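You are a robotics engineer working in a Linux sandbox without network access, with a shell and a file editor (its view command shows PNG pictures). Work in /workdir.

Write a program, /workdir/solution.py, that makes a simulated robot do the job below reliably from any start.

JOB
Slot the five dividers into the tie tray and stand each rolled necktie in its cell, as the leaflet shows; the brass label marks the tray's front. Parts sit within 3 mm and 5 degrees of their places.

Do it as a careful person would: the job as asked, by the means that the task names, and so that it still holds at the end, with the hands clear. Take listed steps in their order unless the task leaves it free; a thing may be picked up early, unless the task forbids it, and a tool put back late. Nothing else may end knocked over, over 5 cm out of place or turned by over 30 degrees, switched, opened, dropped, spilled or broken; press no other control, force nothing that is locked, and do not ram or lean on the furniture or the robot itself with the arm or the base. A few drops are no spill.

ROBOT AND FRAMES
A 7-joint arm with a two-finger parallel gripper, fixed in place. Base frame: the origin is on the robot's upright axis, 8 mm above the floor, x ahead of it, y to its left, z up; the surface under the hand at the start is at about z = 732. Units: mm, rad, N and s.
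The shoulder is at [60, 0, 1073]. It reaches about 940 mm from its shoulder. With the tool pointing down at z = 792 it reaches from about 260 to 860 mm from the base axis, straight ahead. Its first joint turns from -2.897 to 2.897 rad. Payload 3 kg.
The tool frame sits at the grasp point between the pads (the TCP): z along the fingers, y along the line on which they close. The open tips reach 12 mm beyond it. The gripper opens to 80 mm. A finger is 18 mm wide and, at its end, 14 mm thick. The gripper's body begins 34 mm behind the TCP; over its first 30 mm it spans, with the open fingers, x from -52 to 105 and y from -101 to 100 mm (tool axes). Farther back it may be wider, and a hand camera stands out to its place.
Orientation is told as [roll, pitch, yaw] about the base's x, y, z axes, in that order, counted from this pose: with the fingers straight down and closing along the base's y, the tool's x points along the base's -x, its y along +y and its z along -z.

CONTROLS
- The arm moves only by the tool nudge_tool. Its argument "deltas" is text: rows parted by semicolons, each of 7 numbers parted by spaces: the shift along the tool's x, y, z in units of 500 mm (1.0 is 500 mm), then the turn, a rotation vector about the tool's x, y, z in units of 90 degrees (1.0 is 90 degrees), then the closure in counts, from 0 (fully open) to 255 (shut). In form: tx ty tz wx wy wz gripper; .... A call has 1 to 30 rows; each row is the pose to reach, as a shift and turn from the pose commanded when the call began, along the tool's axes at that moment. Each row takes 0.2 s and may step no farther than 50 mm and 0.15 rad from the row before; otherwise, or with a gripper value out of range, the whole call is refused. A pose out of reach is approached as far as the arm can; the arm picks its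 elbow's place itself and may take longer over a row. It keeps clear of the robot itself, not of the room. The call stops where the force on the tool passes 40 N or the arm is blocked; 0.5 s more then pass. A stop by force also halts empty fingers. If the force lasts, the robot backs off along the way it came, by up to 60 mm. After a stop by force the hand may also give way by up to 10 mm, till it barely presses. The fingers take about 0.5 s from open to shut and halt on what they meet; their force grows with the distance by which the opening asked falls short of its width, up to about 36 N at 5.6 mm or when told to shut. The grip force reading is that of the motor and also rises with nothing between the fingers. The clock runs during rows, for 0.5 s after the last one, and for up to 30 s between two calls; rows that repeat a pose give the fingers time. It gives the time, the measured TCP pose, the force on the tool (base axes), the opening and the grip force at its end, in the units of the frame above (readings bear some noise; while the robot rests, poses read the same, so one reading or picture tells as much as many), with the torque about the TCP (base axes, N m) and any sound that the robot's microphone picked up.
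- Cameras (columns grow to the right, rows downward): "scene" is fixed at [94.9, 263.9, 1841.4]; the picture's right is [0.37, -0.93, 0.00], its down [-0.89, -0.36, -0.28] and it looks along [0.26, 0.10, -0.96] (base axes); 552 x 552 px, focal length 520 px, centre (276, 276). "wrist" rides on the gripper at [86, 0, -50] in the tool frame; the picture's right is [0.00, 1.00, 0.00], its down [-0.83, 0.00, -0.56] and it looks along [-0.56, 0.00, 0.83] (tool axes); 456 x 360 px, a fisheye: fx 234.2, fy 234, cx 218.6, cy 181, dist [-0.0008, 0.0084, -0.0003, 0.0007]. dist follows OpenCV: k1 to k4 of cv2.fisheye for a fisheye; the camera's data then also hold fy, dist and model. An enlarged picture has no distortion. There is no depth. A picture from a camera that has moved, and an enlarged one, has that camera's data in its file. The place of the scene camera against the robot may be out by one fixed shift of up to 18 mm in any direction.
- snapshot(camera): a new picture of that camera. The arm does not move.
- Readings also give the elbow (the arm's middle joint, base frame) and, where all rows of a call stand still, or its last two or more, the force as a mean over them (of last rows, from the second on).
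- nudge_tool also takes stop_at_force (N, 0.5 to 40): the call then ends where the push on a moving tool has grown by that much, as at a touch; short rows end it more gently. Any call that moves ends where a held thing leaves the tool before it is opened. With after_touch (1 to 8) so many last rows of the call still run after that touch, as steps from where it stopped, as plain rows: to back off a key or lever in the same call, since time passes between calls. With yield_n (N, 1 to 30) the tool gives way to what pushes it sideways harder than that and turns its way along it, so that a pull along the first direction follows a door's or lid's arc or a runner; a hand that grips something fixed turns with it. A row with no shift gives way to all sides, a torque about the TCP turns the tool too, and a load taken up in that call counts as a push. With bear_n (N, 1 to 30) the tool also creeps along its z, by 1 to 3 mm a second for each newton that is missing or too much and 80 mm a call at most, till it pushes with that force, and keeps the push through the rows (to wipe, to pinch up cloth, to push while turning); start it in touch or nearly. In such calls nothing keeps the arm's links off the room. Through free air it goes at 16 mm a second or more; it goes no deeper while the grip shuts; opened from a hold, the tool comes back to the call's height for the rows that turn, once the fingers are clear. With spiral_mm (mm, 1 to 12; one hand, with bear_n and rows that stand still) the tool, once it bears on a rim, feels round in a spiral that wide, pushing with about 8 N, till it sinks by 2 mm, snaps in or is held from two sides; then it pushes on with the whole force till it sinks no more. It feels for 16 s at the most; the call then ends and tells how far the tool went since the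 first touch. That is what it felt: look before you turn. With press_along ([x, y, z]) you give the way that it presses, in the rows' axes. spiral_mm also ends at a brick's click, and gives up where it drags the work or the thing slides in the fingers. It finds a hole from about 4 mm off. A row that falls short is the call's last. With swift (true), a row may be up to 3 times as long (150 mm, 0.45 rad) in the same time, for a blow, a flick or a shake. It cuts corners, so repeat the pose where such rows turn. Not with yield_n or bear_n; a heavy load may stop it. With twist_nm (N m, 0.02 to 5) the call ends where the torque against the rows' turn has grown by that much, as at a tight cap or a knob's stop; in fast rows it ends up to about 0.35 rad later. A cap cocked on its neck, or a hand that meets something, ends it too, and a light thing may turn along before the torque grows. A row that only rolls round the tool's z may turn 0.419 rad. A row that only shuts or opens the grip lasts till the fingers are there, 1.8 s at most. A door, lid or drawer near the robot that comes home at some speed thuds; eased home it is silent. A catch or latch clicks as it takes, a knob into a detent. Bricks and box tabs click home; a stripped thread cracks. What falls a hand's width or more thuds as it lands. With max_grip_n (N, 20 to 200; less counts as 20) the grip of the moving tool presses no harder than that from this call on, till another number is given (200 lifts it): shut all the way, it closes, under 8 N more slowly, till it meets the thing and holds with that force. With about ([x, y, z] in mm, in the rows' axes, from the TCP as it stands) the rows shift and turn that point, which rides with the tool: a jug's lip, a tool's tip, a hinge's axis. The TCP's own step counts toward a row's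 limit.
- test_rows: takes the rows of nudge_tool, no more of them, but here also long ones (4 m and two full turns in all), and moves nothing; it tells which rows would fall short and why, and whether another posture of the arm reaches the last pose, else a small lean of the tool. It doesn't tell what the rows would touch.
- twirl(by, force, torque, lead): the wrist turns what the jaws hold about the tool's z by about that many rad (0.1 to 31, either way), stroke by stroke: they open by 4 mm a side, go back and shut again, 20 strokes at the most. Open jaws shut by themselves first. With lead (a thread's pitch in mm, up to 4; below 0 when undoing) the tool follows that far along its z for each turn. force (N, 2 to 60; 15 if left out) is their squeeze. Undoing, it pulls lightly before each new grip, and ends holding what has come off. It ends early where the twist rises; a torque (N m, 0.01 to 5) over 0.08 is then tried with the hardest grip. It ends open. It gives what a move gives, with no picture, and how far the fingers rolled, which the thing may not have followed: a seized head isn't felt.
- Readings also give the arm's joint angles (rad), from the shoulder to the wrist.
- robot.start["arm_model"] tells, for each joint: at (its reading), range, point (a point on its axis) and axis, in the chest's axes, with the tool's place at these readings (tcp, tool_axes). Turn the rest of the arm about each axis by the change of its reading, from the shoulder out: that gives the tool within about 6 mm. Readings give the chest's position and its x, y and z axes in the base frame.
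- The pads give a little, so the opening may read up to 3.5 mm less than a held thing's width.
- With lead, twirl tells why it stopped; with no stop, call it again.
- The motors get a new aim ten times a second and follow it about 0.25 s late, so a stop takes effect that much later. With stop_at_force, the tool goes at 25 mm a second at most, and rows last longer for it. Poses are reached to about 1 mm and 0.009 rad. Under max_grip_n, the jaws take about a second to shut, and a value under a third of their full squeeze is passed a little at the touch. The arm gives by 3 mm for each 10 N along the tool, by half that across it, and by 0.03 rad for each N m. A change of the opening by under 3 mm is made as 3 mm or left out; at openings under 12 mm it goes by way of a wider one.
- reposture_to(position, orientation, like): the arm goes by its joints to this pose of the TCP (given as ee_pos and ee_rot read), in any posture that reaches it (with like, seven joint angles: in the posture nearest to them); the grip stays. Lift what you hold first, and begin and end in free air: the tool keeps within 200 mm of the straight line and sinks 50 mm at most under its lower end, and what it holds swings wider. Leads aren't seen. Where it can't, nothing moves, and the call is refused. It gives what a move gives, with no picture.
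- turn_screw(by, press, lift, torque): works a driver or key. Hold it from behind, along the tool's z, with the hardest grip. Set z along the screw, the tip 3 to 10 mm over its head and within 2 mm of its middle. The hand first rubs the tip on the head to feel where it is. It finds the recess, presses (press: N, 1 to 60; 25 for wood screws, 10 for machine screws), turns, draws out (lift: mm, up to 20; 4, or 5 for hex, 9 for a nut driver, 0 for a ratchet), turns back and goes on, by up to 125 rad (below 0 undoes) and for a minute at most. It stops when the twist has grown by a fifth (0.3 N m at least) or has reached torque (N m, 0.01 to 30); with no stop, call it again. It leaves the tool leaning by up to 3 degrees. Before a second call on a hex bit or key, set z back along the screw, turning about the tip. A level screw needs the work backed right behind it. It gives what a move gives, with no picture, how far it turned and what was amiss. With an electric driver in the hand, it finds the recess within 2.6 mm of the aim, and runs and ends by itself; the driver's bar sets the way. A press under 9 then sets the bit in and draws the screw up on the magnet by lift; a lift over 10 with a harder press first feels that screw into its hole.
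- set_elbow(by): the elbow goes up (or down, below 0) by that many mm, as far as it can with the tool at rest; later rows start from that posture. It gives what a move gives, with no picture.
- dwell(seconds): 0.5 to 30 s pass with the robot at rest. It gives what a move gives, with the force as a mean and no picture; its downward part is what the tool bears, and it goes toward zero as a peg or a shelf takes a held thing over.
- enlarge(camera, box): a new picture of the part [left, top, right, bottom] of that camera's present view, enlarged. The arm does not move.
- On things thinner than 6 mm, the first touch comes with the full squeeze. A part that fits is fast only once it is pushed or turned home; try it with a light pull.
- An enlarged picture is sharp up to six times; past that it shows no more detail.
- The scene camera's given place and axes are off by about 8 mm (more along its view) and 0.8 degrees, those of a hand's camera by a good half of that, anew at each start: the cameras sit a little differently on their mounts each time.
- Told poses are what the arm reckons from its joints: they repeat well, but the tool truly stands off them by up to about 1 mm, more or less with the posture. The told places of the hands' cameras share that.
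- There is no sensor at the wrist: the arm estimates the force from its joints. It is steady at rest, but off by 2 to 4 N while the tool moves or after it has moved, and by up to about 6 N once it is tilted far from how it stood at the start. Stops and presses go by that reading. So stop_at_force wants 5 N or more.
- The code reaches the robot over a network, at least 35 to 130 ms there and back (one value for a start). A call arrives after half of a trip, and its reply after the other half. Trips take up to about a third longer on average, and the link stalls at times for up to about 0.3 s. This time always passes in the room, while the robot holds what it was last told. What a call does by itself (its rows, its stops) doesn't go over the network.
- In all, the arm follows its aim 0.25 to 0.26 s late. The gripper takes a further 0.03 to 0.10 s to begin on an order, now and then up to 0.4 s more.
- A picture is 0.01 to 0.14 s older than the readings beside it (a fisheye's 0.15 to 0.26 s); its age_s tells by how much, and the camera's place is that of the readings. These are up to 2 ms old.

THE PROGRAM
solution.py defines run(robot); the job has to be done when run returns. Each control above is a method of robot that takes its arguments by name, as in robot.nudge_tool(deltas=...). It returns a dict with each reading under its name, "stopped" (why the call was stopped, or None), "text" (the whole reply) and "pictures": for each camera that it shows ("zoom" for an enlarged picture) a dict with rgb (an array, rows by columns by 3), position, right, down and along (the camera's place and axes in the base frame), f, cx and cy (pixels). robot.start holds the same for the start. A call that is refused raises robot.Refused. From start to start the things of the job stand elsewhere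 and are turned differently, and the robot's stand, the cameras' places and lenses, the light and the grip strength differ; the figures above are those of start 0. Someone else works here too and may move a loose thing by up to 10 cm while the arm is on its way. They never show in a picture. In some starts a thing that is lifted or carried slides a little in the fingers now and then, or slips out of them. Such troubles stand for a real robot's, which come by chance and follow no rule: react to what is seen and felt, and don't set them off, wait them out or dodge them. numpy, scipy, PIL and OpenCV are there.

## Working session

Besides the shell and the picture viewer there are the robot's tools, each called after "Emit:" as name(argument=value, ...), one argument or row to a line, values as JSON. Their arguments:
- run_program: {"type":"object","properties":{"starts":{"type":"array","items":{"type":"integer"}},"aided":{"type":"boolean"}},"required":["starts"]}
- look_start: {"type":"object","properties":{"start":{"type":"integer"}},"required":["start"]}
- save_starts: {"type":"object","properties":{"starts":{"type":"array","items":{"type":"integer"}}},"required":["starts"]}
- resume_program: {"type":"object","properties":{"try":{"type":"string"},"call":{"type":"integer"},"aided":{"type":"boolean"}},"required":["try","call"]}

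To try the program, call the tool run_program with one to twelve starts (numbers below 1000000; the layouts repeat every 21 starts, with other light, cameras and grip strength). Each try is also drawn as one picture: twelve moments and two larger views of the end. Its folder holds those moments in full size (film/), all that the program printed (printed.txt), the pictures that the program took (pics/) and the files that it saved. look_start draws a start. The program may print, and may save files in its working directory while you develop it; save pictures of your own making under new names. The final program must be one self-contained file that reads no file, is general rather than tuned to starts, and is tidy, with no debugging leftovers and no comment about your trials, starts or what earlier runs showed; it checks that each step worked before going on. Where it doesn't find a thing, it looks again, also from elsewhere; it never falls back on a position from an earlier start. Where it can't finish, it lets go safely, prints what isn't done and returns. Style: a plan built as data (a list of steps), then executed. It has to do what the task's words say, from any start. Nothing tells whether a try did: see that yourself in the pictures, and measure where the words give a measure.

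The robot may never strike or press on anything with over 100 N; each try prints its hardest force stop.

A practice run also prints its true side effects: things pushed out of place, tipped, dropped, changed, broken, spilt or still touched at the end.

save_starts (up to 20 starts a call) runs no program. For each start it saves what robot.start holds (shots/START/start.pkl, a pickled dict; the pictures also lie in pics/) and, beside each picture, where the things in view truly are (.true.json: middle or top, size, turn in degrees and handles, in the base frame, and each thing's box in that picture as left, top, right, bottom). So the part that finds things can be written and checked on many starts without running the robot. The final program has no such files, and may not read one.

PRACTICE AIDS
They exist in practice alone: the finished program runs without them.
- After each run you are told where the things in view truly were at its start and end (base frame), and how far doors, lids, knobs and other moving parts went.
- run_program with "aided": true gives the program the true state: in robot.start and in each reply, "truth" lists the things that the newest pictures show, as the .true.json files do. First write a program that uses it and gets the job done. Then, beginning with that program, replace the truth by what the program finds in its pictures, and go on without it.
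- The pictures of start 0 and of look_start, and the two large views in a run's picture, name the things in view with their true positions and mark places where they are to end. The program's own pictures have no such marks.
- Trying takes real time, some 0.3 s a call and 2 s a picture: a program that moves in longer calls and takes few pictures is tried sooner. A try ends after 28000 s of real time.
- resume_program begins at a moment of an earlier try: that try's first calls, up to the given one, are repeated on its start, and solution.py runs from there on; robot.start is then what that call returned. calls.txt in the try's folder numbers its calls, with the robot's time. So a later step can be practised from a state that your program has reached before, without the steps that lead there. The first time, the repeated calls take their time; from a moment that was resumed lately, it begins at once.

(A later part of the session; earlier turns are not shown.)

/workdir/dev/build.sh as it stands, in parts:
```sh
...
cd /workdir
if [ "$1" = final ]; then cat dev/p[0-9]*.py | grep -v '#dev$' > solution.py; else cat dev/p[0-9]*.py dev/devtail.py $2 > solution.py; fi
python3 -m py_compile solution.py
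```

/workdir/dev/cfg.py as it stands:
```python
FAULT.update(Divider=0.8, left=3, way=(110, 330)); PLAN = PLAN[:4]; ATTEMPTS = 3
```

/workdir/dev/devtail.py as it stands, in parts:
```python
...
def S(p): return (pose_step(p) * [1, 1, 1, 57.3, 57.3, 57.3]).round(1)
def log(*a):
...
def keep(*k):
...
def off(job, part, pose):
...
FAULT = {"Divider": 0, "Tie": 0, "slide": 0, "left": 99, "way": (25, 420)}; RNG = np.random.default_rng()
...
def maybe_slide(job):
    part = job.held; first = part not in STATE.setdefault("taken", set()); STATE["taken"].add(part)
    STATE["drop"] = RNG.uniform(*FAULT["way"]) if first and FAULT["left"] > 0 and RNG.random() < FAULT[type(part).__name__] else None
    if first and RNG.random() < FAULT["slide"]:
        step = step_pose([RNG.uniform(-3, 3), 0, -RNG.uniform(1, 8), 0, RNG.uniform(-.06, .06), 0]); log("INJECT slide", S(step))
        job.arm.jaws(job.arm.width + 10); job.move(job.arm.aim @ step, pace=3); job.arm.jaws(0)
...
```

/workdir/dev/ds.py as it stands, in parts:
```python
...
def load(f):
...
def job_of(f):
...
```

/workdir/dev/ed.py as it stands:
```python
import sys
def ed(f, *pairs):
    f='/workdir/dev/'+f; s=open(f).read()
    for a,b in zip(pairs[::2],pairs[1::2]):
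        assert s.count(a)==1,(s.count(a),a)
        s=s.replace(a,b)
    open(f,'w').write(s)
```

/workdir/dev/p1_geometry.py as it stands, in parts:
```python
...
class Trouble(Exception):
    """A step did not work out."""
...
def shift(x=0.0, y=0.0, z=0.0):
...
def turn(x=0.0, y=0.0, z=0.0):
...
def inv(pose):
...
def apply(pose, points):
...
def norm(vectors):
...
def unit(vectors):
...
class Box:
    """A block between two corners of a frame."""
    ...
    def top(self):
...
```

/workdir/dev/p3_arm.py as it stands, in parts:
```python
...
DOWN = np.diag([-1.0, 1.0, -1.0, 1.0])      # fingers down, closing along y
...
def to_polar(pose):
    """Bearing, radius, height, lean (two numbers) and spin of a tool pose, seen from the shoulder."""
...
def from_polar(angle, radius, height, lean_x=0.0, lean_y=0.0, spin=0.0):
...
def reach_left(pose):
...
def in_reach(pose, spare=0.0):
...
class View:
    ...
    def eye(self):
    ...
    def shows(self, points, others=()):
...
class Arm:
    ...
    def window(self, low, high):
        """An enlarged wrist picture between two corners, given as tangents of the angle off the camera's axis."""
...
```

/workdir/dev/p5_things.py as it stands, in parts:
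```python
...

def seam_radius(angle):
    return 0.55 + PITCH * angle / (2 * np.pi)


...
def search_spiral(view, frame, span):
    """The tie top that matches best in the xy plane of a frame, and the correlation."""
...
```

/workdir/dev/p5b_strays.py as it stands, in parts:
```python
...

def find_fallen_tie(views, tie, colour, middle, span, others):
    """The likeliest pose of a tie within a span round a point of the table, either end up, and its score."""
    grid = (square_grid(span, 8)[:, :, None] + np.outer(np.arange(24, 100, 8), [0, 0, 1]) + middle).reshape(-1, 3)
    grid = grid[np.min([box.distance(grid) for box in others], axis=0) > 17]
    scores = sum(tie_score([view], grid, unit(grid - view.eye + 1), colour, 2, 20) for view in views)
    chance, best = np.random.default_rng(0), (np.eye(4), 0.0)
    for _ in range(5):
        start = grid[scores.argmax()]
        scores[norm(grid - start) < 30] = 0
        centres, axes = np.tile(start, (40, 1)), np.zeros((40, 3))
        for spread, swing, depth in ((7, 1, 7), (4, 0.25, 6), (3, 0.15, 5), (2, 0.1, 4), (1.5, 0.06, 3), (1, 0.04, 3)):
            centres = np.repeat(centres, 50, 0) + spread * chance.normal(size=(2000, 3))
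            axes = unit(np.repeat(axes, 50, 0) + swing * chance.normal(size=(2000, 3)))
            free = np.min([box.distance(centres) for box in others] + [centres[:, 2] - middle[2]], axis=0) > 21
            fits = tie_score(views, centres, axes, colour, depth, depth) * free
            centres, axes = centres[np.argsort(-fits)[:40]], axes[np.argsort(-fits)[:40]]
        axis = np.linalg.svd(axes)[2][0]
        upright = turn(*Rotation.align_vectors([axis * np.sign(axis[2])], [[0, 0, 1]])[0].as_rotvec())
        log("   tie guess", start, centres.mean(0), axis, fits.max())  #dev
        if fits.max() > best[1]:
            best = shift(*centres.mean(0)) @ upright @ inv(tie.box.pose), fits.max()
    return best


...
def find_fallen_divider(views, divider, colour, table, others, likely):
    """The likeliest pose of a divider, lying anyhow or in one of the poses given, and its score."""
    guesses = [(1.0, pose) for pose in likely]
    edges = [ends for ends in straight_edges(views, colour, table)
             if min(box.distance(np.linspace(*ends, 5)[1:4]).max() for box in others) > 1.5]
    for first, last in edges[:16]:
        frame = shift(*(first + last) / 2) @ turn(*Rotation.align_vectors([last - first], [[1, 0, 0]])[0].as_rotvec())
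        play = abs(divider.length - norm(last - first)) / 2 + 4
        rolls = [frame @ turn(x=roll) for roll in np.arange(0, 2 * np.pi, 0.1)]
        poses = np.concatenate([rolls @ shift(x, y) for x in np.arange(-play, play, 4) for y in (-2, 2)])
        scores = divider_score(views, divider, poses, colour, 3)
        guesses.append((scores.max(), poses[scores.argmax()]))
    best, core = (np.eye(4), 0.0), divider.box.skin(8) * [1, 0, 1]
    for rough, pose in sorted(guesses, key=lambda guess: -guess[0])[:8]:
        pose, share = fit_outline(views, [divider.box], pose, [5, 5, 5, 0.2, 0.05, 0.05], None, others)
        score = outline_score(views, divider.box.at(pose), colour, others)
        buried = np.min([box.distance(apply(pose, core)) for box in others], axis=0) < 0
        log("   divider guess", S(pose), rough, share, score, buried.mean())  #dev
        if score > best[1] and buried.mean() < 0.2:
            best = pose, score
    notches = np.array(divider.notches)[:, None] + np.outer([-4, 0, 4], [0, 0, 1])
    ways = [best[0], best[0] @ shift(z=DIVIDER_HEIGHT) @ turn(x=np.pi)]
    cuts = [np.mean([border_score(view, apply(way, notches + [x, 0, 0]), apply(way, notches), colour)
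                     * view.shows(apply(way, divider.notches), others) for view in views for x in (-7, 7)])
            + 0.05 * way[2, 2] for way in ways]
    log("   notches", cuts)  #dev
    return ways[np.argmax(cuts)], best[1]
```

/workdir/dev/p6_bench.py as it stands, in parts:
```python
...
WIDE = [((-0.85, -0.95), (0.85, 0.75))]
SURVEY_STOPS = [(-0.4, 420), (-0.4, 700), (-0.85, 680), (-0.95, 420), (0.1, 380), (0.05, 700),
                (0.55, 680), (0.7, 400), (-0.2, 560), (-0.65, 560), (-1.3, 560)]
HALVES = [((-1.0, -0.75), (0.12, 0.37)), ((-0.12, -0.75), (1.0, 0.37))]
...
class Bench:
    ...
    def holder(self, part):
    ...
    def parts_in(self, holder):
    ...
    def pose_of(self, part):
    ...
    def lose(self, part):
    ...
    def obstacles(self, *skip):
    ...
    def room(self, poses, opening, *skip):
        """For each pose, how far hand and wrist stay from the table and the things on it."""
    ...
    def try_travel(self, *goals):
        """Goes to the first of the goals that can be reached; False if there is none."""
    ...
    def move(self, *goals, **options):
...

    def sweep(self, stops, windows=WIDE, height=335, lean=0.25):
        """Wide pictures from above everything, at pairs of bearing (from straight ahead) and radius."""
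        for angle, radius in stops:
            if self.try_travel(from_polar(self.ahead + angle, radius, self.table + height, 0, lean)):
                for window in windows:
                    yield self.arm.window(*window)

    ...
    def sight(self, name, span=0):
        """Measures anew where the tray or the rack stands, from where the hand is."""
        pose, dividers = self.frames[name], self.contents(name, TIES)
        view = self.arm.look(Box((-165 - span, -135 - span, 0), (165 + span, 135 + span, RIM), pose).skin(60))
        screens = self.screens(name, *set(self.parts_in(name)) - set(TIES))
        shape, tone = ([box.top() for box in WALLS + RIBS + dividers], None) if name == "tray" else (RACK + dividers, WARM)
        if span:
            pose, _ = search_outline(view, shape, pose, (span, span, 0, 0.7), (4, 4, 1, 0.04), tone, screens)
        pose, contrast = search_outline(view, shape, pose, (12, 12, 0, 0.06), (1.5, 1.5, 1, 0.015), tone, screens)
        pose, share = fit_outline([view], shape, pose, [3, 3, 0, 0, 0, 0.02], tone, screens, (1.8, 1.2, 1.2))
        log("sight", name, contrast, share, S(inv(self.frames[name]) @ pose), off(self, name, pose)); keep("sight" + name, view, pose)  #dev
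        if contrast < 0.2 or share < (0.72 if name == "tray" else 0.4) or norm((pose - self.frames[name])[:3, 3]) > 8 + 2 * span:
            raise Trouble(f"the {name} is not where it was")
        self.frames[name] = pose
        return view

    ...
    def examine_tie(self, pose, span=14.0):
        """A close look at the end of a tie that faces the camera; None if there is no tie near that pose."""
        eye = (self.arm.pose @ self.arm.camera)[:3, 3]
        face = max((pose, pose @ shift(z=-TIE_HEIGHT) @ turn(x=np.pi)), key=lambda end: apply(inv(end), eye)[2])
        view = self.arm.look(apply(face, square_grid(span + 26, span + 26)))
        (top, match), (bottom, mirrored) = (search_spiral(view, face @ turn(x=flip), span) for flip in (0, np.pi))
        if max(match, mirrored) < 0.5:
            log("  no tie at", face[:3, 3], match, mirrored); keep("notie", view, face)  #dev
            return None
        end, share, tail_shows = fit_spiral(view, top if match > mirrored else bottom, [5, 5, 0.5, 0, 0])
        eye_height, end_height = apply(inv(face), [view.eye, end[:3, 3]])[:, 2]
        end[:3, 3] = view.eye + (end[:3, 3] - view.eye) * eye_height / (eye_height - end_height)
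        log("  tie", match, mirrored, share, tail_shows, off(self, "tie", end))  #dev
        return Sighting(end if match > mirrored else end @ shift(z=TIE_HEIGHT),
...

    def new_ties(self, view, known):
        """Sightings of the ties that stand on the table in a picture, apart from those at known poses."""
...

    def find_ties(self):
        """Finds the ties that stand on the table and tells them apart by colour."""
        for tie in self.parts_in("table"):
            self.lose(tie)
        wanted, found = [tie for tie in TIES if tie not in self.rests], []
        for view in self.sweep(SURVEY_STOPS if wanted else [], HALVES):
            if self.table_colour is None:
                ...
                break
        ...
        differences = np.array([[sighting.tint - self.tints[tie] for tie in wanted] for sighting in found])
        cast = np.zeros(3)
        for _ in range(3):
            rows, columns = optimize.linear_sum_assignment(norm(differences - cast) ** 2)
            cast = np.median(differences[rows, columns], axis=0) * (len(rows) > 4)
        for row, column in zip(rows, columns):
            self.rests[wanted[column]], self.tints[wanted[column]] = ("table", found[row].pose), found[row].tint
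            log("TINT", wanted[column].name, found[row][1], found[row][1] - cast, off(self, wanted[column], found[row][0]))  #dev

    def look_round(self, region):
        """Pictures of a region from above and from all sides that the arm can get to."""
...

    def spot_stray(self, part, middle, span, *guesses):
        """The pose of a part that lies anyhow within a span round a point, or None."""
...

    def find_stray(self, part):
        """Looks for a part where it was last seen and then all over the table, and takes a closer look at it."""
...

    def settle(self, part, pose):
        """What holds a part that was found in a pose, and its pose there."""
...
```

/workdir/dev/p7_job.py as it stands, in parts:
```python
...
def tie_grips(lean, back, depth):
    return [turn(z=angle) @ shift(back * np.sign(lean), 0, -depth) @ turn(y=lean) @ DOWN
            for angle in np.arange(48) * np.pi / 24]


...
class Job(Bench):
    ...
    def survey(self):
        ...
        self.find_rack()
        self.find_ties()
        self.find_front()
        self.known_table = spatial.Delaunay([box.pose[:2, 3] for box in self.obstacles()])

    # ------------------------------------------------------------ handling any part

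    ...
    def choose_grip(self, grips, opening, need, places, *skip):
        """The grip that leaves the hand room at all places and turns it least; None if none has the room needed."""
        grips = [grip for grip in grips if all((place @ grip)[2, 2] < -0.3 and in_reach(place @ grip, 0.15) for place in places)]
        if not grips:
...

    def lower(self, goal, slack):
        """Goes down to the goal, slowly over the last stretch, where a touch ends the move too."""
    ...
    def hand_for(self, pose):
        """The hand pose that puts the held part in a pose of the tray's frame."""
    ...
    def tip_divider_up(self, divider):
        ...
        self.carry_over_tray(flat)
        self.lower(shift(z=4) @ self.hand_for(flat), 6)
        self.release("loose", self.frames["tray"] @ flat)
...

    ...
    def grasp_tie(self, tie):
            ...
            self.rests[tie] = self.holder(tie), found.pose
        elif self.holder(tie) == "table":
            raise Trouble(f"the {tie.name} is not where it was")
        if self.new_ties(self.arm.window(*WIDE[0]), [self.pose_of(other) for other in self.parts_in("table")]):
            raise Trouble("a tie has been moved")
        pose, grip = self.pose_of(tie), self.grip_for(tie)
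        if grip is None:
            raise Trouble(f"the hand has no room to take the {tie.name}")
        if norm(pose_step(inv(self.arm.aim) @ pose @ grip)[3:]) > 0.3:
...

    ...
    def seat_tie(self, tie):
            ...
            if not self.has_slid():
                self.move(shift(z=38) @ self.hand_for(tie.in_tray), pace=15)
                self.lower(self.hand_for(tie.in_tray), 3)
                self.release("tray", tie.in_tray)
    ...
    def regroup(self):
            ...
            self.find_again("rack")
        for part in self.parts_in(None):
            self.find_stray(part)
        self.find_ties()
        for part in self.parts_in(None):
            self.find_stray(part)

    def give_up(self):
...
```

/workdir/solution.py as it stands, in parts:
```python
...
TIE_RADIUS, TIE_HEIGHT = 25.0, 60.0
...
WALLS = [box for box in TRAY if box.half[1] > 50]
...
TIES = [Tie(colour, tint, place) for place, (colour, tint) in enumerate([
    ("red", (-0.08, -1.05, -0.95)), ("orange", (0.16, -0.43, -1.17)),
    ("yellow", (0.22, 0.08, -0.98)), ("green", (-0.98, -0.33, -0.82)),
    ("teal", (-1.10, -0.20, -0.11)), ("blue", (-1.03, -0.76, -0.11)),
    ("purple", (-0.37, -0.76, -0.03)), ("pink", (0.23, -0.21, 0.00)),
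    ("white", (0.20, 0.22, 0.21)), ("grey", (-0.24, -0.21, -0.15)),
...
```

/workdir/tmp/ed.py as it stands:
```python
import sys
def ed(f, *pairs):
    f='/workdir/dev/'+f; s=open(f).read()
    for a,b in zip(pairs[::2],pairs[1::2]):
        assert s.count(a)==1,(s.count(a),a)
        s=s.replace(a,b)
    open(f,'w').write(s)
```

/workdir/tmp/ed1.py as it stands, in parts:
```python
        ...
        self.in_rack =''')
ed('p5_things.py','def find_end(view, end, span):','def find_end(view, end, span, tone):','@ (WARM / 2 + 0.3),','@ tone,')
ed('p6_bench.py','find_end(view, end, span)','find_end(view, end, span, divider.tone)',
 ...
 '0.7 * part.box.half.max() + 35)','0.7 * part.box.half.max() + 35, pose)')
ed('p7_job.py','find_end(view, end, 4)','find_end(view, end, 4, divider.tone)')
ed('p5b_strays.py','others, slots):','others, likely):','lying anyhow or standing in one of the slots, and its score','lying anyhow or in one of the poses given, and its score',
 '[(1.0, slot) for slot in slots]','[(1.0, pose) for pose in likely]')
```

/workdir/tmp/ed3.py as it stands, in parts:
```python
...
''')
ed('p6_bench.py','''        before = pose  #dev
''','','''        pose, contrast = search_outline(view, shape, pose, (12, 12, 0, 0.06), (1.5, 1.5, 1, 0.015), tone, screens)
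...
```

```bash
cd /workdir && cat > tmp/t27.py <<'E'
exec(open('/workdir/dev/ds.py').read())
import json
j=job_of(sorted(glob.glob('runs/024_start4/state*'))[0]); tie=TIES[7]
here=j.pose_of(tie)
for lean,back,depth in [(0.8,9,7),(0.7,14,6),(0.8,14,6),(0.9,14,7),(1.0,13,8),(1.1,13,9)]:
  for roll in (0,0.15,0.3,-0.15,-0.3):
    H=[here@turn(z=a)@shift(back,0,-depth)@turn(y=lean)@turn(x=roll)@DOWN for a in np.arange(0,6.283,.02)]
    ok=[h for h in H if in_reach(h,.15)]
    if ok:
        r=j.room(ok,64,tie,*j.parts_in('table')); print(lean,back,roll,len(ok),r.max().round(1),reach_left(ok[r.argmax()]).round(1),to_polar(ok[r.argmax()])[3:])
for f in sorted(glob.glob('shots/*/pics/*scene*.true.json'),key=lambda f:(int(f.split('/')[1])%21,int(f.split('/')[1]))):
    s=int(f.split('/')[1]); T=json.load(open(f)); T=T if isinstance(T,list) else T.get('things',T)
    if s%21 in(4,9,14,20): print(s,s%21,[t['centre'] for t in T if 'tray' in t['name']], max([round(norm(np.array(t['centre'][:2])-[60,0])) for t in T if 'neck' in t['name']]+[0]),end=' ; ')
E
python3 tmp/t27.py
```

```text
0.8 9 0 38 -4.0 18.3 [ 0.06 -0.8   3.22]
0.8 9 0.15 30 -11.8 4.2 [-0.5  -0.64  2.63]
0.8 9 0.3 25 -12.1 16.7 [-0.31 -0.78  3.05]
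0.8 9 -0.15 43 4.5 18.0 [ 0.16 -0.79  3.2 ]
0.8 9 -0.3 50 9.9 17.2 [ 0.28 -0.79  3.2 ]
0.7 14 0 37 -2.7 20.2 [ 0.05 -0.7   3.22]
0.7 14 0.15 28 -11.8 20.5 [-0.1  -0.71  3.18]
0.7 14 0.3 23 -12.2 18.2 [-0.29 -0.69  3.09]
0.7 14 -0.15 44 7.1 19.3 [ 0.17 -0.69  3.21]
0.7 14 -0.3 51 12.6 18.0 [ 0.29 -0.69  3.21]
0.8 14 0 40 0.7 23.3 [ 0.06 -0.8   3.22]
0.8 14 0.15 34 -9.5 23.4 [-0.06 -0.81  3.22]
0.8 14 0.3 28 -12.3 23.2 [-0.19 -0.82  3.19]
0.8 14 -0.15 45 7.4 23.0 [ 0.16 -0.79  3.2 ]
0.8 14 -0.3 52 11.0 22.3 [ 0.28 -0.79  3.2 ]
0.9 14 0 42 -3.8 23.2 [ 0.07 -0.9   3.22]
0.9 14 0.15 36 -7.1 23.0 [-0.05 -0.91  3.21]
0.9 14 0.3 32 -10.9 17.2 [-0.52 -0.78  2.79]
0.9 14 -0.15 47 1.0 23.4 [ 0.17 -0.89  3.21]
0.9 14 -0.3 51 6.3 23.5 [ 0.27 -0.9   3.2 ]
1.0 13 0 43 -11.3 21.1 [-0.23 -0.97  2.91]
1.0 13 0.15 38 -11.1 18.2 [-0.52 -0.86  2.69]
1.0 13 0.3 34 -9.3 19.3 [-0.53 -0.88  2.79]
1.0 13 -0.15 47 -11.6 20.7 [-0.33 -0.95  2.71]
1.0 13 -0.3 50 -9.5 21.1 [ 0.25 -1.    3.2 ]
1.1 13 0 43 -11.8 20.7 [-0.36 -1.04  2.81]
1.1 13 0.15 39 -11.8 21.2 [-0.36 -1.04  2.88]
1.1 13 0.3 36 -11.4 20.3 [-0.56 -0.97  2.77]
1.1 13 -0.15 46 -12.1 19.8 [-0.35 -1.05  2.74]
1.1 13 -0.3 49 -12.3 18.2 [-0.33 -1.07  2.69]
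4 4 [[399.0, 373.0, 753.0]] 889 ; 214 4 [[400.0, 372.0, 768.0]] 889 ; 235 4 [[399.0, 373.0, 754.0]] 889 ; 256 4 [[399.0, 373.0, 757.0]] 889 ; 9 9 [[489.0, 375.0, 764.0]] 897 ; 219 9 [[489.0, 375.0, 751.0]] 897 ; 240 9 [[489.0, 375.0, 769.0]] 897 ; 14 14 [[518.0, 280.0, 749.0]] 897 ; 203 14 [[518.0, 280.0, 750.0]] 897 ; 224 14 [[521.0, 351.0, 758.0]] 914 ; 245 14 [[521.0, 351.0, 757.0]] 914 ; 20 20 [[429.0, 459.0, 752.0]] 888 ; 209 20 [[429.0, 459.0, 763.0]] 888 ; 230 20 [[429.0, 459.0, 762.0]] 888 ; 251 20 [[429.0, 459.0, 755.0]] 888 ; 
```

```bash
cd /workdir && ls runs/024_start4/film/ && python3 -c "
import cv2,glob
im=cv2.imread('runs/024_start4/film.png'); print(im.shape); h=im.shape[0]; cv2.imwrite('tmp/a.png',im[int(h*0.52):])"
```

```text
00_0s.png
01_27s.png
02_57s.png
03_86s.png
04_110s.png
05_144s.png
06_190s.png
07_248s.png
08_307s.png
09_383s.png
10_479s.png
11_569s.png
(1000, 1280, 3)
```

View /workdir/tmp/a.png

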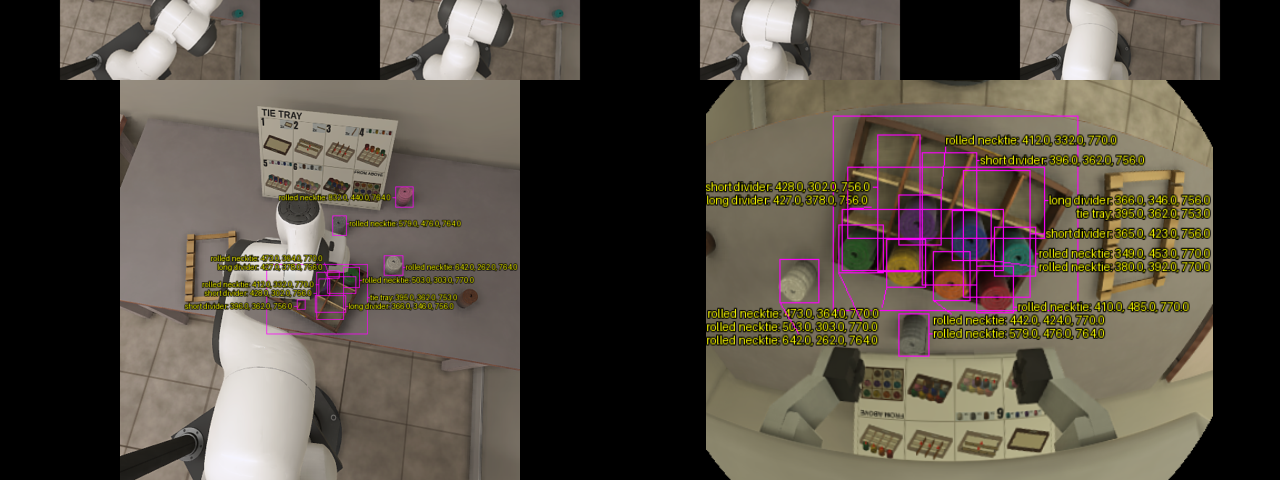

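```bash
cd /workdir && cat > tmp/ed4.py <<'E'
import sys; sys.path.insert(0,'/workdir/dev')
from ed import ed
import os; os.chdir('/workdir/dev')
ed('p6_bench.py','''SURVEY_STOPS = [(-0.4, 420), (-0.4, 700), (-0.85, 680), (-0.95, 420), (0.1, 380), (0.05, 700),
                (0.55, 680), (0.7, 400), (-0.2, 560), (-0.65, 560), (-1.3, 560)]''',
'''SURVEY_STOPS = [(-0.4, 430), (-0.4, 730), (-0.85, 730), (-0.95, 430), (0.1, 380), (0.05, 700),
                (0.55, 730), (0.7, 400), (-0.2, 600), (-0.65, 600), (-1.3, 560)]''',
'''    def sweep(self, stops, windows=WIDE, height=335, lean=0.25):
        """Wide pictures from above everything, at pairs of bearing (from straight ahead) and radius."""
        for angle, radius in stops:
            if self.try_travel(from_polar(self.ahead + angle, radius, self.table + height, 0, lean)):
''','''    def sweep(self, stops, windows=WIDE, height=335, lean=0.25):
        """Wide pictures from above everything, at pairs of bearing (from straight ahead) and radius."""
        for angle, radius in stops:
            if self.try_travel(from_polar(self.ahead + angle, radius, self.table + height, 0, lean - 0.15 * (radius > 690))):
''',
'''        if contrast < 0.2 or share < (0.72 if name == "tray" else 0.4) or''','''        if contrast < 0.3 or share < (0.72 if name == "tray" else 0.4) or''',
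'''    def find_ties(self):
        """Finds the ties that stand on the table and tells them apart by colour."""
        for tie in self.parts_in("table"):
            self.lose(tie)
        wanted, found = [tie for tie in TIES if tie not in self.rests], []
''','''    def find_ties(self, *found):
        """Finds the ties that stand on the table; those that are not where they were are told apart by colour."""
        wanted, found = [tie for tie in TIES if self.holder(tie) in (None, "table")], list(found)
''','''        cast = np.zeros(3)
        for _ in range(3):
            rows, columns = optimize.linear_sum_assignment(norm(differences - cast) ** 2)
            cast = np.median(differences[rows, columns], axis=0) * (len(rows) > 4)
        for row, column in zip(rows, columns):
            self.rests[wanted[column]], self.tints[wanted[column]] = ("table", found[row].pose), found[row].tint
''','''        unmoved = np.array([[tie in self.rests and norm((sighting.pose - self.pose_of(tie))[:2, 3]) < 12 for tie in wanted]
                            for sighting in found])
        cast = np.zeros(3)
        for _ in range(3):
            misfits = norm(differences - cast) ** 2 - 10 * unmoved
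            rows, columns = optimize.linear_sum_assignment(misfits)
            cast = np.median(differences[rows, columns], axis=0) * (len(rows) > 4)
        for row, column in zip(rows, columns):
            if misfits[row, column] < 0.5:
                self.rests[wanted[column]], self.tints[wanted[column]] = ("table", found[row].pose), found[row].tint
''','found[row][1], found[row][1] - cast,','found[row][1], misfits[row, column],')
ed('p7_job.py','for angle in np.arange(48) * np.pi / 24]','for angle in np.arange(96) * np.pi / 48]',
'in_reach(place @ grip, 0.15) for place in places)]','in_reach(place @ grip, 0.03) for place in places)]',
'''        elif self.holder(tie) == "table":
            raise Trouble(f"the {tie.name} is not where it was")
        if self.new_ties(self.arm.window(*WIDE[0]), [self.pose_of(other) for other in self.parts_in("table")]):
            raise Trouble("a tie has been moved")
''','''        elif self.holder(tie) == "table":
            self.lose(tie)
        moved = self.new_ties(self.arm.window(*WIDE[0]), [self.pose_of(other) for other in TIES if other in self.rests])
        if moved or tie not in self.rests:
            self.find_ties(*moved)
            return
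''','self.move(shift(z=38) @ self.hand_for(tie.in_tray), pace=15)\n                self.lower','self.lower',
'''        for part in self.parts_in(None):
            self.find_stray(part)
        self.find_ties()
        for part in self.parts_in(None):
            self.find_stray(part)
''','''        self.find_ties()
        for part in self.parts_in(None):
            if part in self.last_seen:
                self.find_stray(part)
''')
E
python3 tmp/ed4.py
python3 tmp/stray.py 024_start7 024_start203 018_start1 018_start7 2>&1 | cut -c1-190 | head -60
```

```text
024_start7 0 244 red tie span 200 score 0.62 [779.6 365.6 798.9  17.9   8.8   0. ] tilt 20 err [-5.9  5.7  1.7] 0 1.6s
024_start7 1 257 red tie span 56 score 0.62 [779.7 364.9 800.9  18.7   7.6   0. ] tilt 20 err [-5.2  5.5  3.8] 0 1.2s
024_start7 2 304 red tie span 200 score 0.67 [832.8 308.3 798.9   4.9  -1.2   0. ] tilt 5 err [-1.6  1.8  0.1] 0 1.6s
024_start7 3 317 red tie span 56 score 0.64 [834.5 307.9 799.7   6.1   2.3   0. ] tilt 6 err [-1.7  2.1  0.9] 0 1.3s
024_start7 4 582 white tie span 200 score 0.73 [437.9 314.4 801.    2.7  -4.8   0. ] tilt 6 err [-0.6 -0.2  2.1] 0 1.9s
024_start7 5 600 white tie span 56 score 0.73 [438.1 316.  801.   -2.9  -2.8   0. ] tilt 4 err [-1.4 -1.5  2.1] 0 1.4s
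024_start203 0 481 grey tie span 200 score 0.37 [677.5 473.3 837.7 -53.7  54.7   0. ] tilt 77 err [-23.3  84.9  69.8] 0 1.6s
024_start203 1 496 grey tie span 56 score 0.28 [648.5 449.4 757.5 -64.2 -54.7   0. ] tilt 84 err [-12.2  58.7  -6.4] 0 1.3s
024_start203 2 522 grey tie span 200 score 0.37 [713.  615.7 776.7 -42.   -1.5   0. ] tilt 42 err [ 33.8 227.6  -6.6] 0 1.7s
024_start203 3 535 grey tie span 56 score 0.30 [744.6 564.4 772.  -43.3  69.8   0. ] tilt 82 err [ 39.3 180.7   6.9] 0 1.1s
024_start203 4 648 grey tie span 200 score 0.47 [684.2 394.8 846.5 -22.8   1.5   0. ] tilt 23 err [ 3.4 15.2 57.9] 0 1.4s
024_start203 5 664 grey tie span 56 score 0.29 [709.4 386.7 763.4 -59.2 -41.2   0. ] tilt 72 err [45.7 -4.7 -6.8] 0 1.4s
024_start203 6 726 grey tie span 200 score 0.35 [645.7 368.3 775.  -32.3 -30.4   0. ] tilt 44 err [-19.9 -14.9  -7.4] 0 1.7s
024_start203 7 741 grey tie span 56 score 0.32 [712.4 395.4 758.2 -51.5  69.7   0. ] tilt 87 err [ 8.3  9.6 -4.6] 0 1.4s
024_start203 8 784 grey tie span 200 score 0.37 [744.9 563.6 761.8 -74.4  -6.2   0. ] tilt 75 err [ 67.3 166.8  -7.1] 0 1.7s
024_start203 9 797 grey tie span 56 score 0.42 [707.7 523.  756.2 -64.6 -55.1   0. ] tilt 85 err [ 47.1 132.3  -7.5] 0 1.1s
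024_start203 10 856 grey tie span 200 score 0.51 [685.3 370.4 794.3   7.9   7.6   0. ] tilt 11 err [1.4 6.5 3.9] 0 1.5s
024_start203 11 872 grey tie span 56 score 0.32 [673.7 301.6 764.3  57.1  32.8   0. ] tilt 66 err [-19.9 -42.7  -8.9] 0 1.4s
024_start203 12 937 grey tie span 200 score 0.39 [730.2 510.  803.9  29.1 -16.2   0. ] tilt 33 err [ 58.2 156.4  17.9] 0 1.9s
024_start203 13 951 grey tie span 56 score 0.35 [760.6 520.2 776.8   2.9  67.4   0. ] tilt 67 err [ 52.9 153.4   4.3] 0 1.2s
024_start203 14 1014 grey tie span 200 score 0.48 [678.4 504.1 855.2 -48.9 -45.1   0. ] tilt 67 err [151.1 130.8  76.3] 0 1.6s
024_start203 15 1027 grey tie span 56 score 0.36 [678.7 437.4 795.2  64.4  62.2   0. ] tilt 90 err [111.9 106.   28. ] 0 1.3s
024_start203 16 1117 grey tie span 200 score 0.44 [765.4 430.6 866.3 -34.4  37.1   0. ] tilt 51 err [158.4 112.8  80.2] 0 1.9s
024_start203 17 1130 grey tie span 56 score 0.37 [709.1 426.6 791.8 -64.4 -46.2   0. ] tilt 79 err [136.2 100.6  19.2] 0 1.3s
024_start203 18 1171 grey tie span 200 score 0.64 [582.9 210.3 794.3 -15.3  -0.4   0. ] tilt 15 err [ 1.1 -2.6 -1.6] 0 1.8s
024_start203 19 1187 grey tie span 56 score 0.71 [584.3 209.3 797.2  -9.6   0.5   0. ] tilt 10 err [ 2.1 -0.7  0.7] 0 1.5s
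024_start203 20 1315 teal tie span 200 score 0.55 [460.8 362.2 794.6  -4.7  -2.9   0. ] tilt 6 err [ 2.4  0.8 -2.2] 0 1.7s
024_start203 21 1331 teal tie span 56 score 0.59 [461.7 362.  796.2  -5.8  -0.1   0. ] tilt 6 err [ 1.7 -0.  -0.6] 0 1.4s
024_start203 22 1348 purple tie span 200 score 0.60 [544.3 261.9 796.3   9.1   1.8   0. ] tilt 9 err [ 0.3  5.7 -0.4] 0 1.7s
024_start203 23 1364 purple tie span 56 score 0.60 [545.1 262.2 796.3   6.6   1.3   0. ] tilt 7 err [ 1.4  4.6 -0.5] 0 1.3s
024_start203 24 1381 pink tie span 200 score 0.56 [427.9 276.8 847.4 -10.  -16.2   0. ] tilt 19 err [-5.8  6.7 52. ] 0 1.7s
024_start203 25 1398 pink tie span 56 score 0.52 [444.7 276.  847.3  -9.8   3.1   0. ] tilt 10 err [ 1.1  5.9 50.7] 0 1.4s
024_start203 26 1431 teal tie span 200 score 0.55 [460.9 362.1 794.7  -4.5  -2.8   0. ] tilt 5 err [ 2.4  0.7 -2.2] 0 1.6s
024_start203 27 1448 teal tie span 56 score 0.58 [461.8 362.2 796.8  -5.8  -0.3   0. ] tilt 6 err [ 2.   0.2 -0.1] 0 1.3s
024_start203 28 1465 purple tie span 200 score 0.59 [544.6 261.6 796.6   8.4   1.3   0. ] tilt 9 err [ 1.   5.  -0.1] 0 1.6s
024_start203 29 1481 purple tie span 56 score 0.60 [544.8 262.5 796.6   5.7   0.7   0. ] tilt 6 err [ 1.4  4.5 -0.2] 0 1.3s
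024_start203 30 1498 pink tie span 200 score 0.55 [447.8 276.9 847.7 -10.2   6.3   0. ] tilt 12 err [ 2.5  6.6 51.4] 0 1.6s
024_start203 31 1516 pink tie span 56 score 0.53 [446.2 274.4 847.9  -7.9   4.5   0. ] tilt 9 err [ 1.8  5.3 51.3] 0 1.3s
024_start203 32 1549 teal tie span 200 score 0.56 [461.3 362.  794.6  -4.5  -1.9   0. ] tilt 5 err [ 2.3  0.6 -2.3] 0 1.6s
024_start203 33 1566 teal tie span 56 score 0.58 [461.7 362.2 796.3  -6.    0.1   0. ] tilt 6 err [ 1.7  0.1 -0.5] 0 1.3s
024_start203 34 1583 purple tie span 200 score 0.59 [544.4 261.8 796.2   9.    1.5   0. ] tilt 9 err [ 0.6  5.4 -0.4] 0 1.6s
024_start203 35 1599 purple tie span 56 score 0.60 [545.3 262.1 796.6   8.    1.9   0. ] tilt 8 err [ 1.3  5.2 -0.1] 0 1.3s
024_start203 36 1616 pink tie span 200 score 0.54 [440.8 270.7 848.3  -3.6  -0.1   0. ] tilt 4 err [-1.1  3.8 51.4] 0 1.6s
024_start203 37 1634 pink tie span 56 score 0.52 [446.4 275.7 847.5  -9.3   4.8   0. ] tilt 10 err [ 1.9  5.8 51. ] 0 1.3s
024_start203 38 1667 teal tie span 200 score 0.55 [461.  362.  794.8  -4.3  -2.5   0. ] tilt 5 err [ 2.3  0.8 -2. ] 0 1.6s
024_start203 39 1683 teal tie span 56 score 0.59 [461.7 362.3 796.5  -5.9  -0.1   0. ] tilt 6 err [ 1.8  0.2 -0.4] 0 1.3s
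024_start203 40 1700 purple tie span 200 score 0.59 [544.4 261.8 796.1   8.2   0.4   0. ] tilt 8 err [ 1.2  5.1 -0.6] 0 1.7s
024_start203 41 1717 purple tie span 56 score 0.60 [544.8 262.3 796.8   5.6   0.8   0. ] tilt 6 err [ 1.4  4.3 -0. ] 0 1.4s
024_start203 42 1733 pink tie span 200 score 0.54 [442.8 273.9 848.5  -6.8   1.5   0. ] tilt 7 err [ 0.   5.4 51.8] 0 1.7s
024_start203 43 1750 pink tie span 56 score 0.52 [446.7 276.2 847.7  -9.8   5.1   0. ] tilt 11 err [ 2.   6.  51.3] 0 1.4s
024_start203 44 1783 teal tie span 200 score 0.55 [461.1 362.2 794.7  -4.6  -2.1   0. ] tilt 5 err [ 2.2  0.7 -2.1] 0 1.7s
024_start203 45 1800 teal tie span 56 score 0.59 [461.7 361.9 796.1  -4.1  -0.4   0. ] tilt 4 err [ 2.   0.8 -0.8] 0 1.4s
024_start203 46 1817 purple tie span 200 score 0.60 [544.4 261.8 796.1   8.3   0.6   0. ] tilt 8 err [ 1.1  5.2 -0.6] 0 1.8s
024_start203 47 1833 purple tie span 56 score 0.60 [544.9 261.7 796.7   8.    1.4   0. ] tilt 8 err [1.1 4.9 0. ] 0 1.4s
024_start203 48 1849 pink tie span 200 score 0.54 [445.8 275.1 847.9  -8.1   4.6   0. ] tilt 9 err [ 1.5  5.9 51.3] 0 1.7s
024_start203 49 1866 pink tie span 56 score 0.53 [445.4 274.8 847.6  -8.3   3.7   0. ] tilt 9 err [ 1.5  5.5 51. ] 0 1.3s
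```

```bash
cd /workdir && cat > tmp/ed5.py <<'E'
import sys; sys.path.insert(0,'/workdir/dev')
from ed import ed
import os; os.chdir('/workdir/dev')
ed('p5b_strays.py','''def find_fallen_tie(views, tie, colour, middle, span, others):
    """The likeliest pose of a tie within a span round a point of the table, either end up, and its score."""
''','''def confirm_tie(views, pose, others):
    """Corrects a tie's rough pose by the spiral on one of its ends; also gives the correlation."""
    best = pose, 0.0
    for face, flip in itertools.product(tie_ends(pose), (0, np.pi)):
        facing = [view for view in views if unit(apply(inv(face), view.eye))[2] > 0.2 and view.shows(face[None, :3, 3], others)[0]]
        for view in facing:
            end, match = search_spiral(view, face @ turn(x=flip), 14)
            if match > max(best[1], 0.3):
                best, clear = (end @ shift(z=TIE_HEIGHT * (flip > 0)), match), facing
    return best


def find_fallen_tie(views, tie, colour, middle, span, others):
    """Likely poses of a tie within a span round a point of the table, with their scores, the best first."""
''','''    chance, best = np.random.default_rng(0), (np.eye(4), 0.0)
''','''    chance, guesses = np.random.default_rng(0), []
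''','''        if fits.max() > best[1]:
            best = shift(*centres.mean(0)) @ upright @ inv(tie.box.pose), fits.max()
    return best
''','''        if fits.max() > 0.25:
            guesses.append((*confirm_tie(views, shift(*centres.mean(0)) @ upright @ inv(tie.box.pose), others), fits.max()))
    return [guess[:2] for guess in sorted(guesses, key=lambda guess: -2 * guess[1] - guess[2])]
''','    return ways[np.argmax(cuts)], best[1]','    return [(ways[np.argmax(cuts)], best[1])]')
ed('p5_things.py','''def seam_radius(angle):''','''def tie_ends(pose):
    """Frames on a tie's top and bottom, with z outward."""
    return pose, pose @ shift(z=-TIE_HEIGHT) @ turn(x=np.pi)


def seam_radius(angle):''')
s=open('p6_bench.py').read()
a=s.index('    def spot_stray'); b=s.index('    def settle')
s=s[:a]+'''    def spot_stray(self, part, middle, span, *likely):
        """Poses that a part may have within a span round a point, with their scores, the best first."""
        middle = np.r_[middle, self.table]
        views = self.look_round(Box((-span, -span, 0), (span, span, 50), shift(*middle)))
        colour, others = self.tints[part] + self.table_colour, self.obstacles()
        keep("stray", part.name, colour, middle, span, [(type(b).__name__, b.half, b.pose) for b in others], dict(self.frames), STATE["truth"], *views)  #dev
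        if len(views) < 2:
            return []
        if part in TIES:
            return find_fallen_tie(views, part, colour, middle, span, others)
        likely += self.frames["rack"] @ part.in_rack, self.frames["tray"] @ part.in_tray
        return find_fallen_divider(views, part, colour, self.table, others, likely)

    def find_stray(self, part):
        """Looks for a part where it was last seen and then all over the table; a closer look has to confirm it."""
        places = [from_polar(self.ahead + angle, radius, 0)[:2, 3] for angle, radius in SURVEY_STOPS[:8]]
        last = self.last_seen.get(part, places[0])
        for place in [last] + sorted(places, key=lambda place: norm(place - last)):
            for rough, _ in self.spot_stray(part, place, 200):
                log("stray?", part.name, _, S(rough), off(self, part, rough))  #dev
                for pose, score in self.spot_stray(part, (rough @ part.box.pose)[:2, 3], 0.7 * part.box.half.max() + 35, rough):
                    if score > 0.3:
                        log("stray", part.name, score, S(pose), off(self, part, pose))  #dev
                        self.rests[part] = self.settle(part, pose)
                        return
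        raise Trouble(f"the {part.name} was not found")

'''+s[b:]
s=s.replace('max((pose, pose @ shift(z=-TIE_HEIGHT) @ turn(x=np.pi)), key=','max(tie_ends(pose), key=')
open('p6_bench.py','w').write(s)
ed('p7_job.py','self.lower(self.hand_for(tie.in_tray), 3)','self.lower(self.hand_for(tie.in_tray), 3)')
ed('devtail.py','''    if first and RNG.random() < FAULT["slide"]:''','''    if STATE["drop"] and part in TIES and FAULT.get("before"): STATE["drop"] = max(80, 78 + norm((job.arm.pose - job.frames["tray"] @ part.in_tray)[:2, 3]) - RNG.uniform(*FAULT["before"]))
    if first and RNG.random() < FAULT["slide"]:''')
E
python3 tmp/ed5.py; echo 'FAULT.update(Tie=0.5, left=4, before=(15, 200)); ATTEMPTS = 3; SURVEY_STOPS_ = 0
_fs = Bench.spot_stray
def _lim(self, *a):
    STATE["n"] = STATE.get("n", 0) + 1
    if STATE["n"] > 24: raise SystemExit
    return _fs(self, *a)
Bench.spot_stray = _lim' > dev/cfg.py; dev/build.sh dev dev/cfg.py; grep -n "def seat_tie" -A12 dev/p7_job.py
```

```text
414:    def seat_tie(self, tie):
415-        """Stands the held tie in its cell, or parks it for a better grip."""
416-        hand = self.hand_for(tie.in_tray)
417-        if hand[2, 2] < -0.995 and in_reach(hand) and self.room([hand], TIE_OPENING)[0] > 0.5:
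418-            self.carry_over_tray(tie.in_tray)
419-            if not self.has_slid():
420-                self.lower(self.hand_for(tie.in_tray), 3)
421-                self.release("tray", tie.in_tray)
422-                return
423-        self.park_tie(tie)
424-
425-    def check_tie(self, tie, distance, angle):
426-        """Looks at a tie in its cell; if it is off by more than that, it counts as loose again."""
```

Emit:
run_program(
  starts=[4,224,203,2],
  aided=true,
)

```text
start 4: the program ran to its end; ended at 1312 s after 923 calls; force stops 0; side effects: none; picture: runs/025_start4/film.png
truly, at the start (base frame, mm): tie tray middle [399.0, 373.0, 753.0], turned -62.0 degrees; long divider middle [180.0, 649.0, 756.0], turned -30.0 degrees; long divider middle [204.0, 690.0, 756.0], turned -30.0 degrees; short divider middle [109.0, 524.0, 756.0], turned -30.0 degrees; short divider middle [133.0, 565.0, 756.0], turned -30.0 degrees; short divider middle [156.0, 607.0, 756.0], turned -30.0 degrees; rolled necktie middle [642.0, 61.0, 764.0], turned -102.0 degrees; rolled necktie middle [688.0, 132.0, 764.0], turned 56.0 degrees; rolled necktie middle [605.0, 168.0, 764.0], turned -24.0 degrees; rolled necktie middle [508.0, 133.0, 764.0], turned 106.0 degrees; rolled necktie middle [682.0, -90.0, 764.0], turned 39.0 degrees; rolled necktie middle [668.0, 387.0, 764.0], turned -8.0 degrees; rolled necktie middle [744.0, 245.0, 764.0], turned 90.0 degrees; rolled necktie middle [832.0, 440.0, 764.0], turned 172.0 degrees; rolled necktie middle [642.0, 262.0, 764.0], turned 139.0 degrees; rolled necktie middle [579.0, 476.0, 764.0], turned -73.0 degrees
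truly, at the end (base frame, mm): tie tray middle [396.0, 365.0, 753.0], turned -62.0 degrees; long divider middle [427.0, 381.0, 756.0], turned -62.0 degrees; long divider middle [367.0, 349.0, 756.0], turned -62.0 degrees; short divider middle [429.0, 305.0, 756.0], turned -152.0 degrees; short divider middle [397.0, 365.0, 756.0], turned -152.0 degrees; short divider middle [365.0, 425.0, 756.0], turned -152.0 degrees; rolled necktie middle [410.0, 489.0, 770.0], turned -60.0 degrees; rolled necktie middle [442.0, 427.0, 770.0], turned -63.0 degrees; rolled necktie middle [474.0, 367.0, 770.0], turned -61.0 degrees; rolled necktie middle [505.0, 308.0, 770.0], turned -60.0 degrees; rolled necktie middle [350.0, 457.0, 770.0], turned -61.0 degrees; rolled necktie middle [382.0, 395.0, 770.0], turned -62.0 degrees; rolled necktie middle [598.0, 346.0, 759.0], turned -62.0 degrees; rolled necktie middle [832.0, 440.0, 764.0], turned 172.0 degrees; rolled necktie middle [642.0, 262.0, 764.0], turned 139.0 degrees; rolled necktie middle [579.0, 476.0, 764.0], turned -73.0 degrees
stand the green tie in its cell: the green tie has slipped out of the fingers
stand the purple tie in its cell: the purple tie has slipped out of the fingers

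start 224: the program ran to its end; ended at 1262 s after 1730 calls; force stops 0; side effects: none; picture: runs/025_start224/film.png
truly, at the start (base frame, mm): tie tray middle [521.0, 351.0, 758.0], turned -50.0 degrees; long divider middle [324.0, 654.0, 761.0], turned -40.0 degrees; long divider middle [354.0, 691.0, 761.0], turned -40.0 degrees; short divider middle [231.0, 544.0, 761.0], turned -40.0 degrees; short divider middle [262.0, 581.0, 761.0], turned -40.0 degrees; short divider middle [293.0, 618.0, 761.0], turned -40.0 degrees; rolled necktie middle [786.0, 223.0, 769.0], turned -176.0 degrees; rolled necktie middle [771.0, 1.0, 769.0], turned -91.0 degrees; rolled necktie middle [636.0, 184.0, 769.0], turned -156.0 degrees; rolled necktie middle [453.0, 182.0, 769.0], turned 146.0 degrees; rolled necktie middle [636.0, 59.0, 769.0], turned 139.0 degrees; rolled necktie middle [883.0, 97.0, 769.0], turned 31.0 degrees; rolled necktie middle [581.0, 124.0, 769.0], turned 162.0 degrees; rolled necktie middle [945.0, 229.0, 769.0], turned 51.0 degrees; rolled necktie middle [663.0, -26.0, 769.0], turned -127.0 degrees; rolled necktie middle [683.0, 439.0, 769.0], turned -53.0 degrees
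truly, at the end (base frame, mm): tie tray middle [516.0, 349.0, 758.0], turned -51.0 degrees; long divider middle [543.0, 371.0, 761.0], turned -51.0 degrees; long divider middle [491.0, 328.0, 761.0], turned -51.0 degrees; short divider middle [560.0, 297.0, 761.0], turned -141.0 degrees; short divider middle [517.0, 349.0, 761.0], turned -140.0 degrees; short divider middle [473.0, 402.0, 761.0], turned -141.0 degrees; rolled necktie middle [504.0, 473.0, 775.0], turned -49.0 degrees; rolled necktie middle [548.0, 419.0, 775.0], turned -47.0 degrees; rolled necktie middle [627.0, 260.0, 807.0], turned -112.0 degrees; rolled necktie middle [453.0, 182.0, 769.0], turned 146.0 degrees; rolled necktie middle [636.0, 59.0, 769.0], turned 139.0 degrees; rolled necktie middle [883.0, 97.0, 769.0], turned 31.0 degrees; rolled necktie middle [581.0, 124.0, 769.0], turned 162.0 degrees; rolled necktie middle [945.0, 229.0, 769.0], turned 51.0 degrees; rolled necktie middle [663.0, -26.0, 769.0], turned -127.0 degrees; rolled necktie middle [683.0, 439.0, 769.0], turned -53.0 degrees
stand the orange tie in its cell: the orange tie has slipped out of the fingers
stand the yellow tie in its cell: the yellow tie has slipped out of the fingers
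stand the yellow tie in its cell: the yellow tie did not come to stand in its cell
stand the yellow tie in its cell: the yellow tie did not come to stand in its cell
Not done: stand the yellow tie in its cell; stand the green tie in its cell; stand the teal tie in its cell; stand the blue tie in its cell; stand the purple tie in its cell; stand the pink tie in its cell; stand the white tie in its cell; stand the grey tie in its cell; stand the brown tie in its cell; check the filled tray; take the hand away

start 203: the program ran to its end; ended at 1358 s after 986 calls; force stops 0; side effects: none; picture: runs/025_start203/film.png
truly, at the start (base frame, mm): tie tray middle [518.0, 280.0, 750.0], turned -50.0 degrees; long divider middle [321.0, 584.0, 753.0], turned -40.0 degrees; long divider middle [352.0, 621.0, 753.0], turned -40.0 degrees; short divider middle [229.0, 473.0, 753.0], turned -40.0 degrees; short divider middle [259.0, 510.0, 753.0], turned -40.0 degrees; short divider middle [290.0, 547.0, 753.0], turned -40.0 degrees; rolled necktie middle [784.0, 152.0, 761.0], turned -176.0 degrees; rolled necktie middle [768.0, -70.0, 761.0], turned -91.0 degrees; rolled necktie middle [634.0, 113.0, 761.0], turned -156.0 degrees; rolled necktie middle [450.0, 111.0, 761.0], turned 146.0 degrees; rolled necktie middle [633.0, -11.0, 761.0], turned 139.0 degrees; rolled necktie middle [880.0, 26.0, 761.0], turned 31.0 degrees; rolled necktie middle [579.0, 53.0, 761.0], turned 162.0 degrees; rolled necktie middle [943.0, 159.0, 761.0], turned 51.0 degrees; rolled necktie middle [660.0, -97.0, 761.0], turned -127.0 degrees; rolled necktie middle [680.0, 368.0, 761.0], turned -53.0 degrees
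truly, at the end (base frame, mm): tie tray middle [515.0, 281.0, 750.0], turned -50.0 degrees; long divider middle [542.0, 304.0, 753.0], turned -50.0 degrees; long divider middle [490.0, 260.0, 753.0], turned -50.0 degrees; short divider middle [560.0, 230.0, 753.0], turned -140.0 degrees; short divider middle [516.0, 282.0, 753.0], turned -140.0 degrees; short divider middle [473.0, 335.0, 753.0], turned -140.0 degrees; rolled necktie middle [504.0, 406.0, 767.0], turned -48.0 degrees; rolled necktie middle [549.0, 354.0, 767.0], turned -47.0 degrees; rolled necktie middle [592.0, 303.0, 767.0], turned -51.0 degrees; rolled necktie middle [634.0, 248.0, 767.0], turned -47.0 degrees; rolled necktie middle [451.0, 361.0, 767.0], turned -50.0 degrees; rolled necktie middle [495.0, 309.0, 767.0], turned -51.0 degrees; rolled necktie middle [538.0, 257.0, 767.0], turned -49.0 degrees; rolled necktie middle [583.0, 204.0, 767.0], turned -50.0 degrees; rolled necktie middle [399.0, 317.0, 767.0], turned -52.0 degrees; rolled necktie middle [443.0, 263.0, 767.0], turned -49.0 degrees
slot in the middle short divider: the middle short divider has slipped out of the fingers
stand the green tie in its cell: the green tie has slipped out of the fingers
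stand the white tie in its cell: the white tie has slipped out of the fingers
stand the grey tie in its cell: the grey tie has slipped out of the fingers
Done.

start 2: the program ran to its end; ended at 1295 s after 1038 calls; force stops 0; side effects: none; picture: runs/025_start2/film.png
truly, at the start (base frame, mm): tie tray middle [453.0, 469.0, 762.0], turned -45.0 degrees; long divider middle [221.0, 682.0, 765.0], turned -58.0 degrees; long divider middle [262.0, 708.0, 765.0], turned -58.0 degrees; short divider middle [100.0, 605.0, 765.0], turned -58.0 degrees; short divider middle [140.0, 631.0, 765.0], turned -58.0 degrees; short divider middle [181.0, 657.0, 765.0], turned -58.0 degrees; rolled necktie middle [634.0, 358.0, 773.0], turned 41.0 degrees; rolled necktie middle [602.0, 99.0, 773.0], turned -151.0 degrees; rolled necktie middle [845.0, 192.0, 773.0], turned -11.0 degrees; rolled necktie middle [370.0, 313.0, 773.0], turned 66.0 degrees; rolled necktie middle [718.0, 325.0, 773.0], turned -107.0 degrees; rolled necktie middle [786.0, 21.0, 773.0], turned -131.0 degrees; rolled necktie middle [798.0, 370.0, 773.0], turned -133.0 degrees; rolled necktie middle [614.0, 531.0, 773.0], turned 147.0 degrees; rolled necktie middle [523.0, 178.0, 773.0], turned 179.0 degrees; rolled necktie middle [680.0, 187.0, 773.0], turned 20.0 degrees
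truly, at the end (base frame, mm): tie tray middle [452.0, 464.0, 762.0], turned -44.0 degrees; long divider middle [477.0, 489.0, 765.0], turned -44.0 degrees; long divider middle [429.0, 440.0, 765.0], turned -44.0 degrees; short divider middle [502.0, 417.0, 765.0], turned -134.0 degrees; short divider middle [453.0, 464.0, 765.0], turned -134.0 degrees; short divider middle [404.0, 512.0, 765.0], turned -134.0 degrees; rolled necktie middle [428.0, 585.0, 779.0], turned -43.0 degrees; rolled necktie middle [476.0, 537.0, 779.0], turned -42.0 degrees; rolled necktie middle [525.0, 489.0, 779.0], turned -44.0 degrees; rolled necktie middle [574.0, 441.0, 779.0], turned -46.0 degrees; rolled necktie middle [380.0, 536.0, 779.0], turned -42.0 degrees; rolled necktie middle [428.0, 488.0, 779.0], turned -42.0 degrees; rolled necktie middle [477.0, 441.0, 779.0], turned -42.0 degrees; rolled necktie middle [525.0, 393.0, 779.0], turned -26.0 degrees; rolled necktie middle [333.0, 487.0, 779.0], turned -45.0 degrees; rolled necktie middle [382.0, 439.0, 779.0], turned -44.0 degrees
slot in the front long divider: the front long divider has slipped out of the fingers
stand the red tie in its cell: the red tie has slipped out of the fingers
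stand the blue tie in its cell: the blue tie has slipped out of the fingers
stand the purple tie in its cell: the hand was stopped (INJECTED)
stand the white tie in its cell: the white tie has slipped out of the fingers
stand the brown tie in its cell: the tray is not where it was
Done.
```

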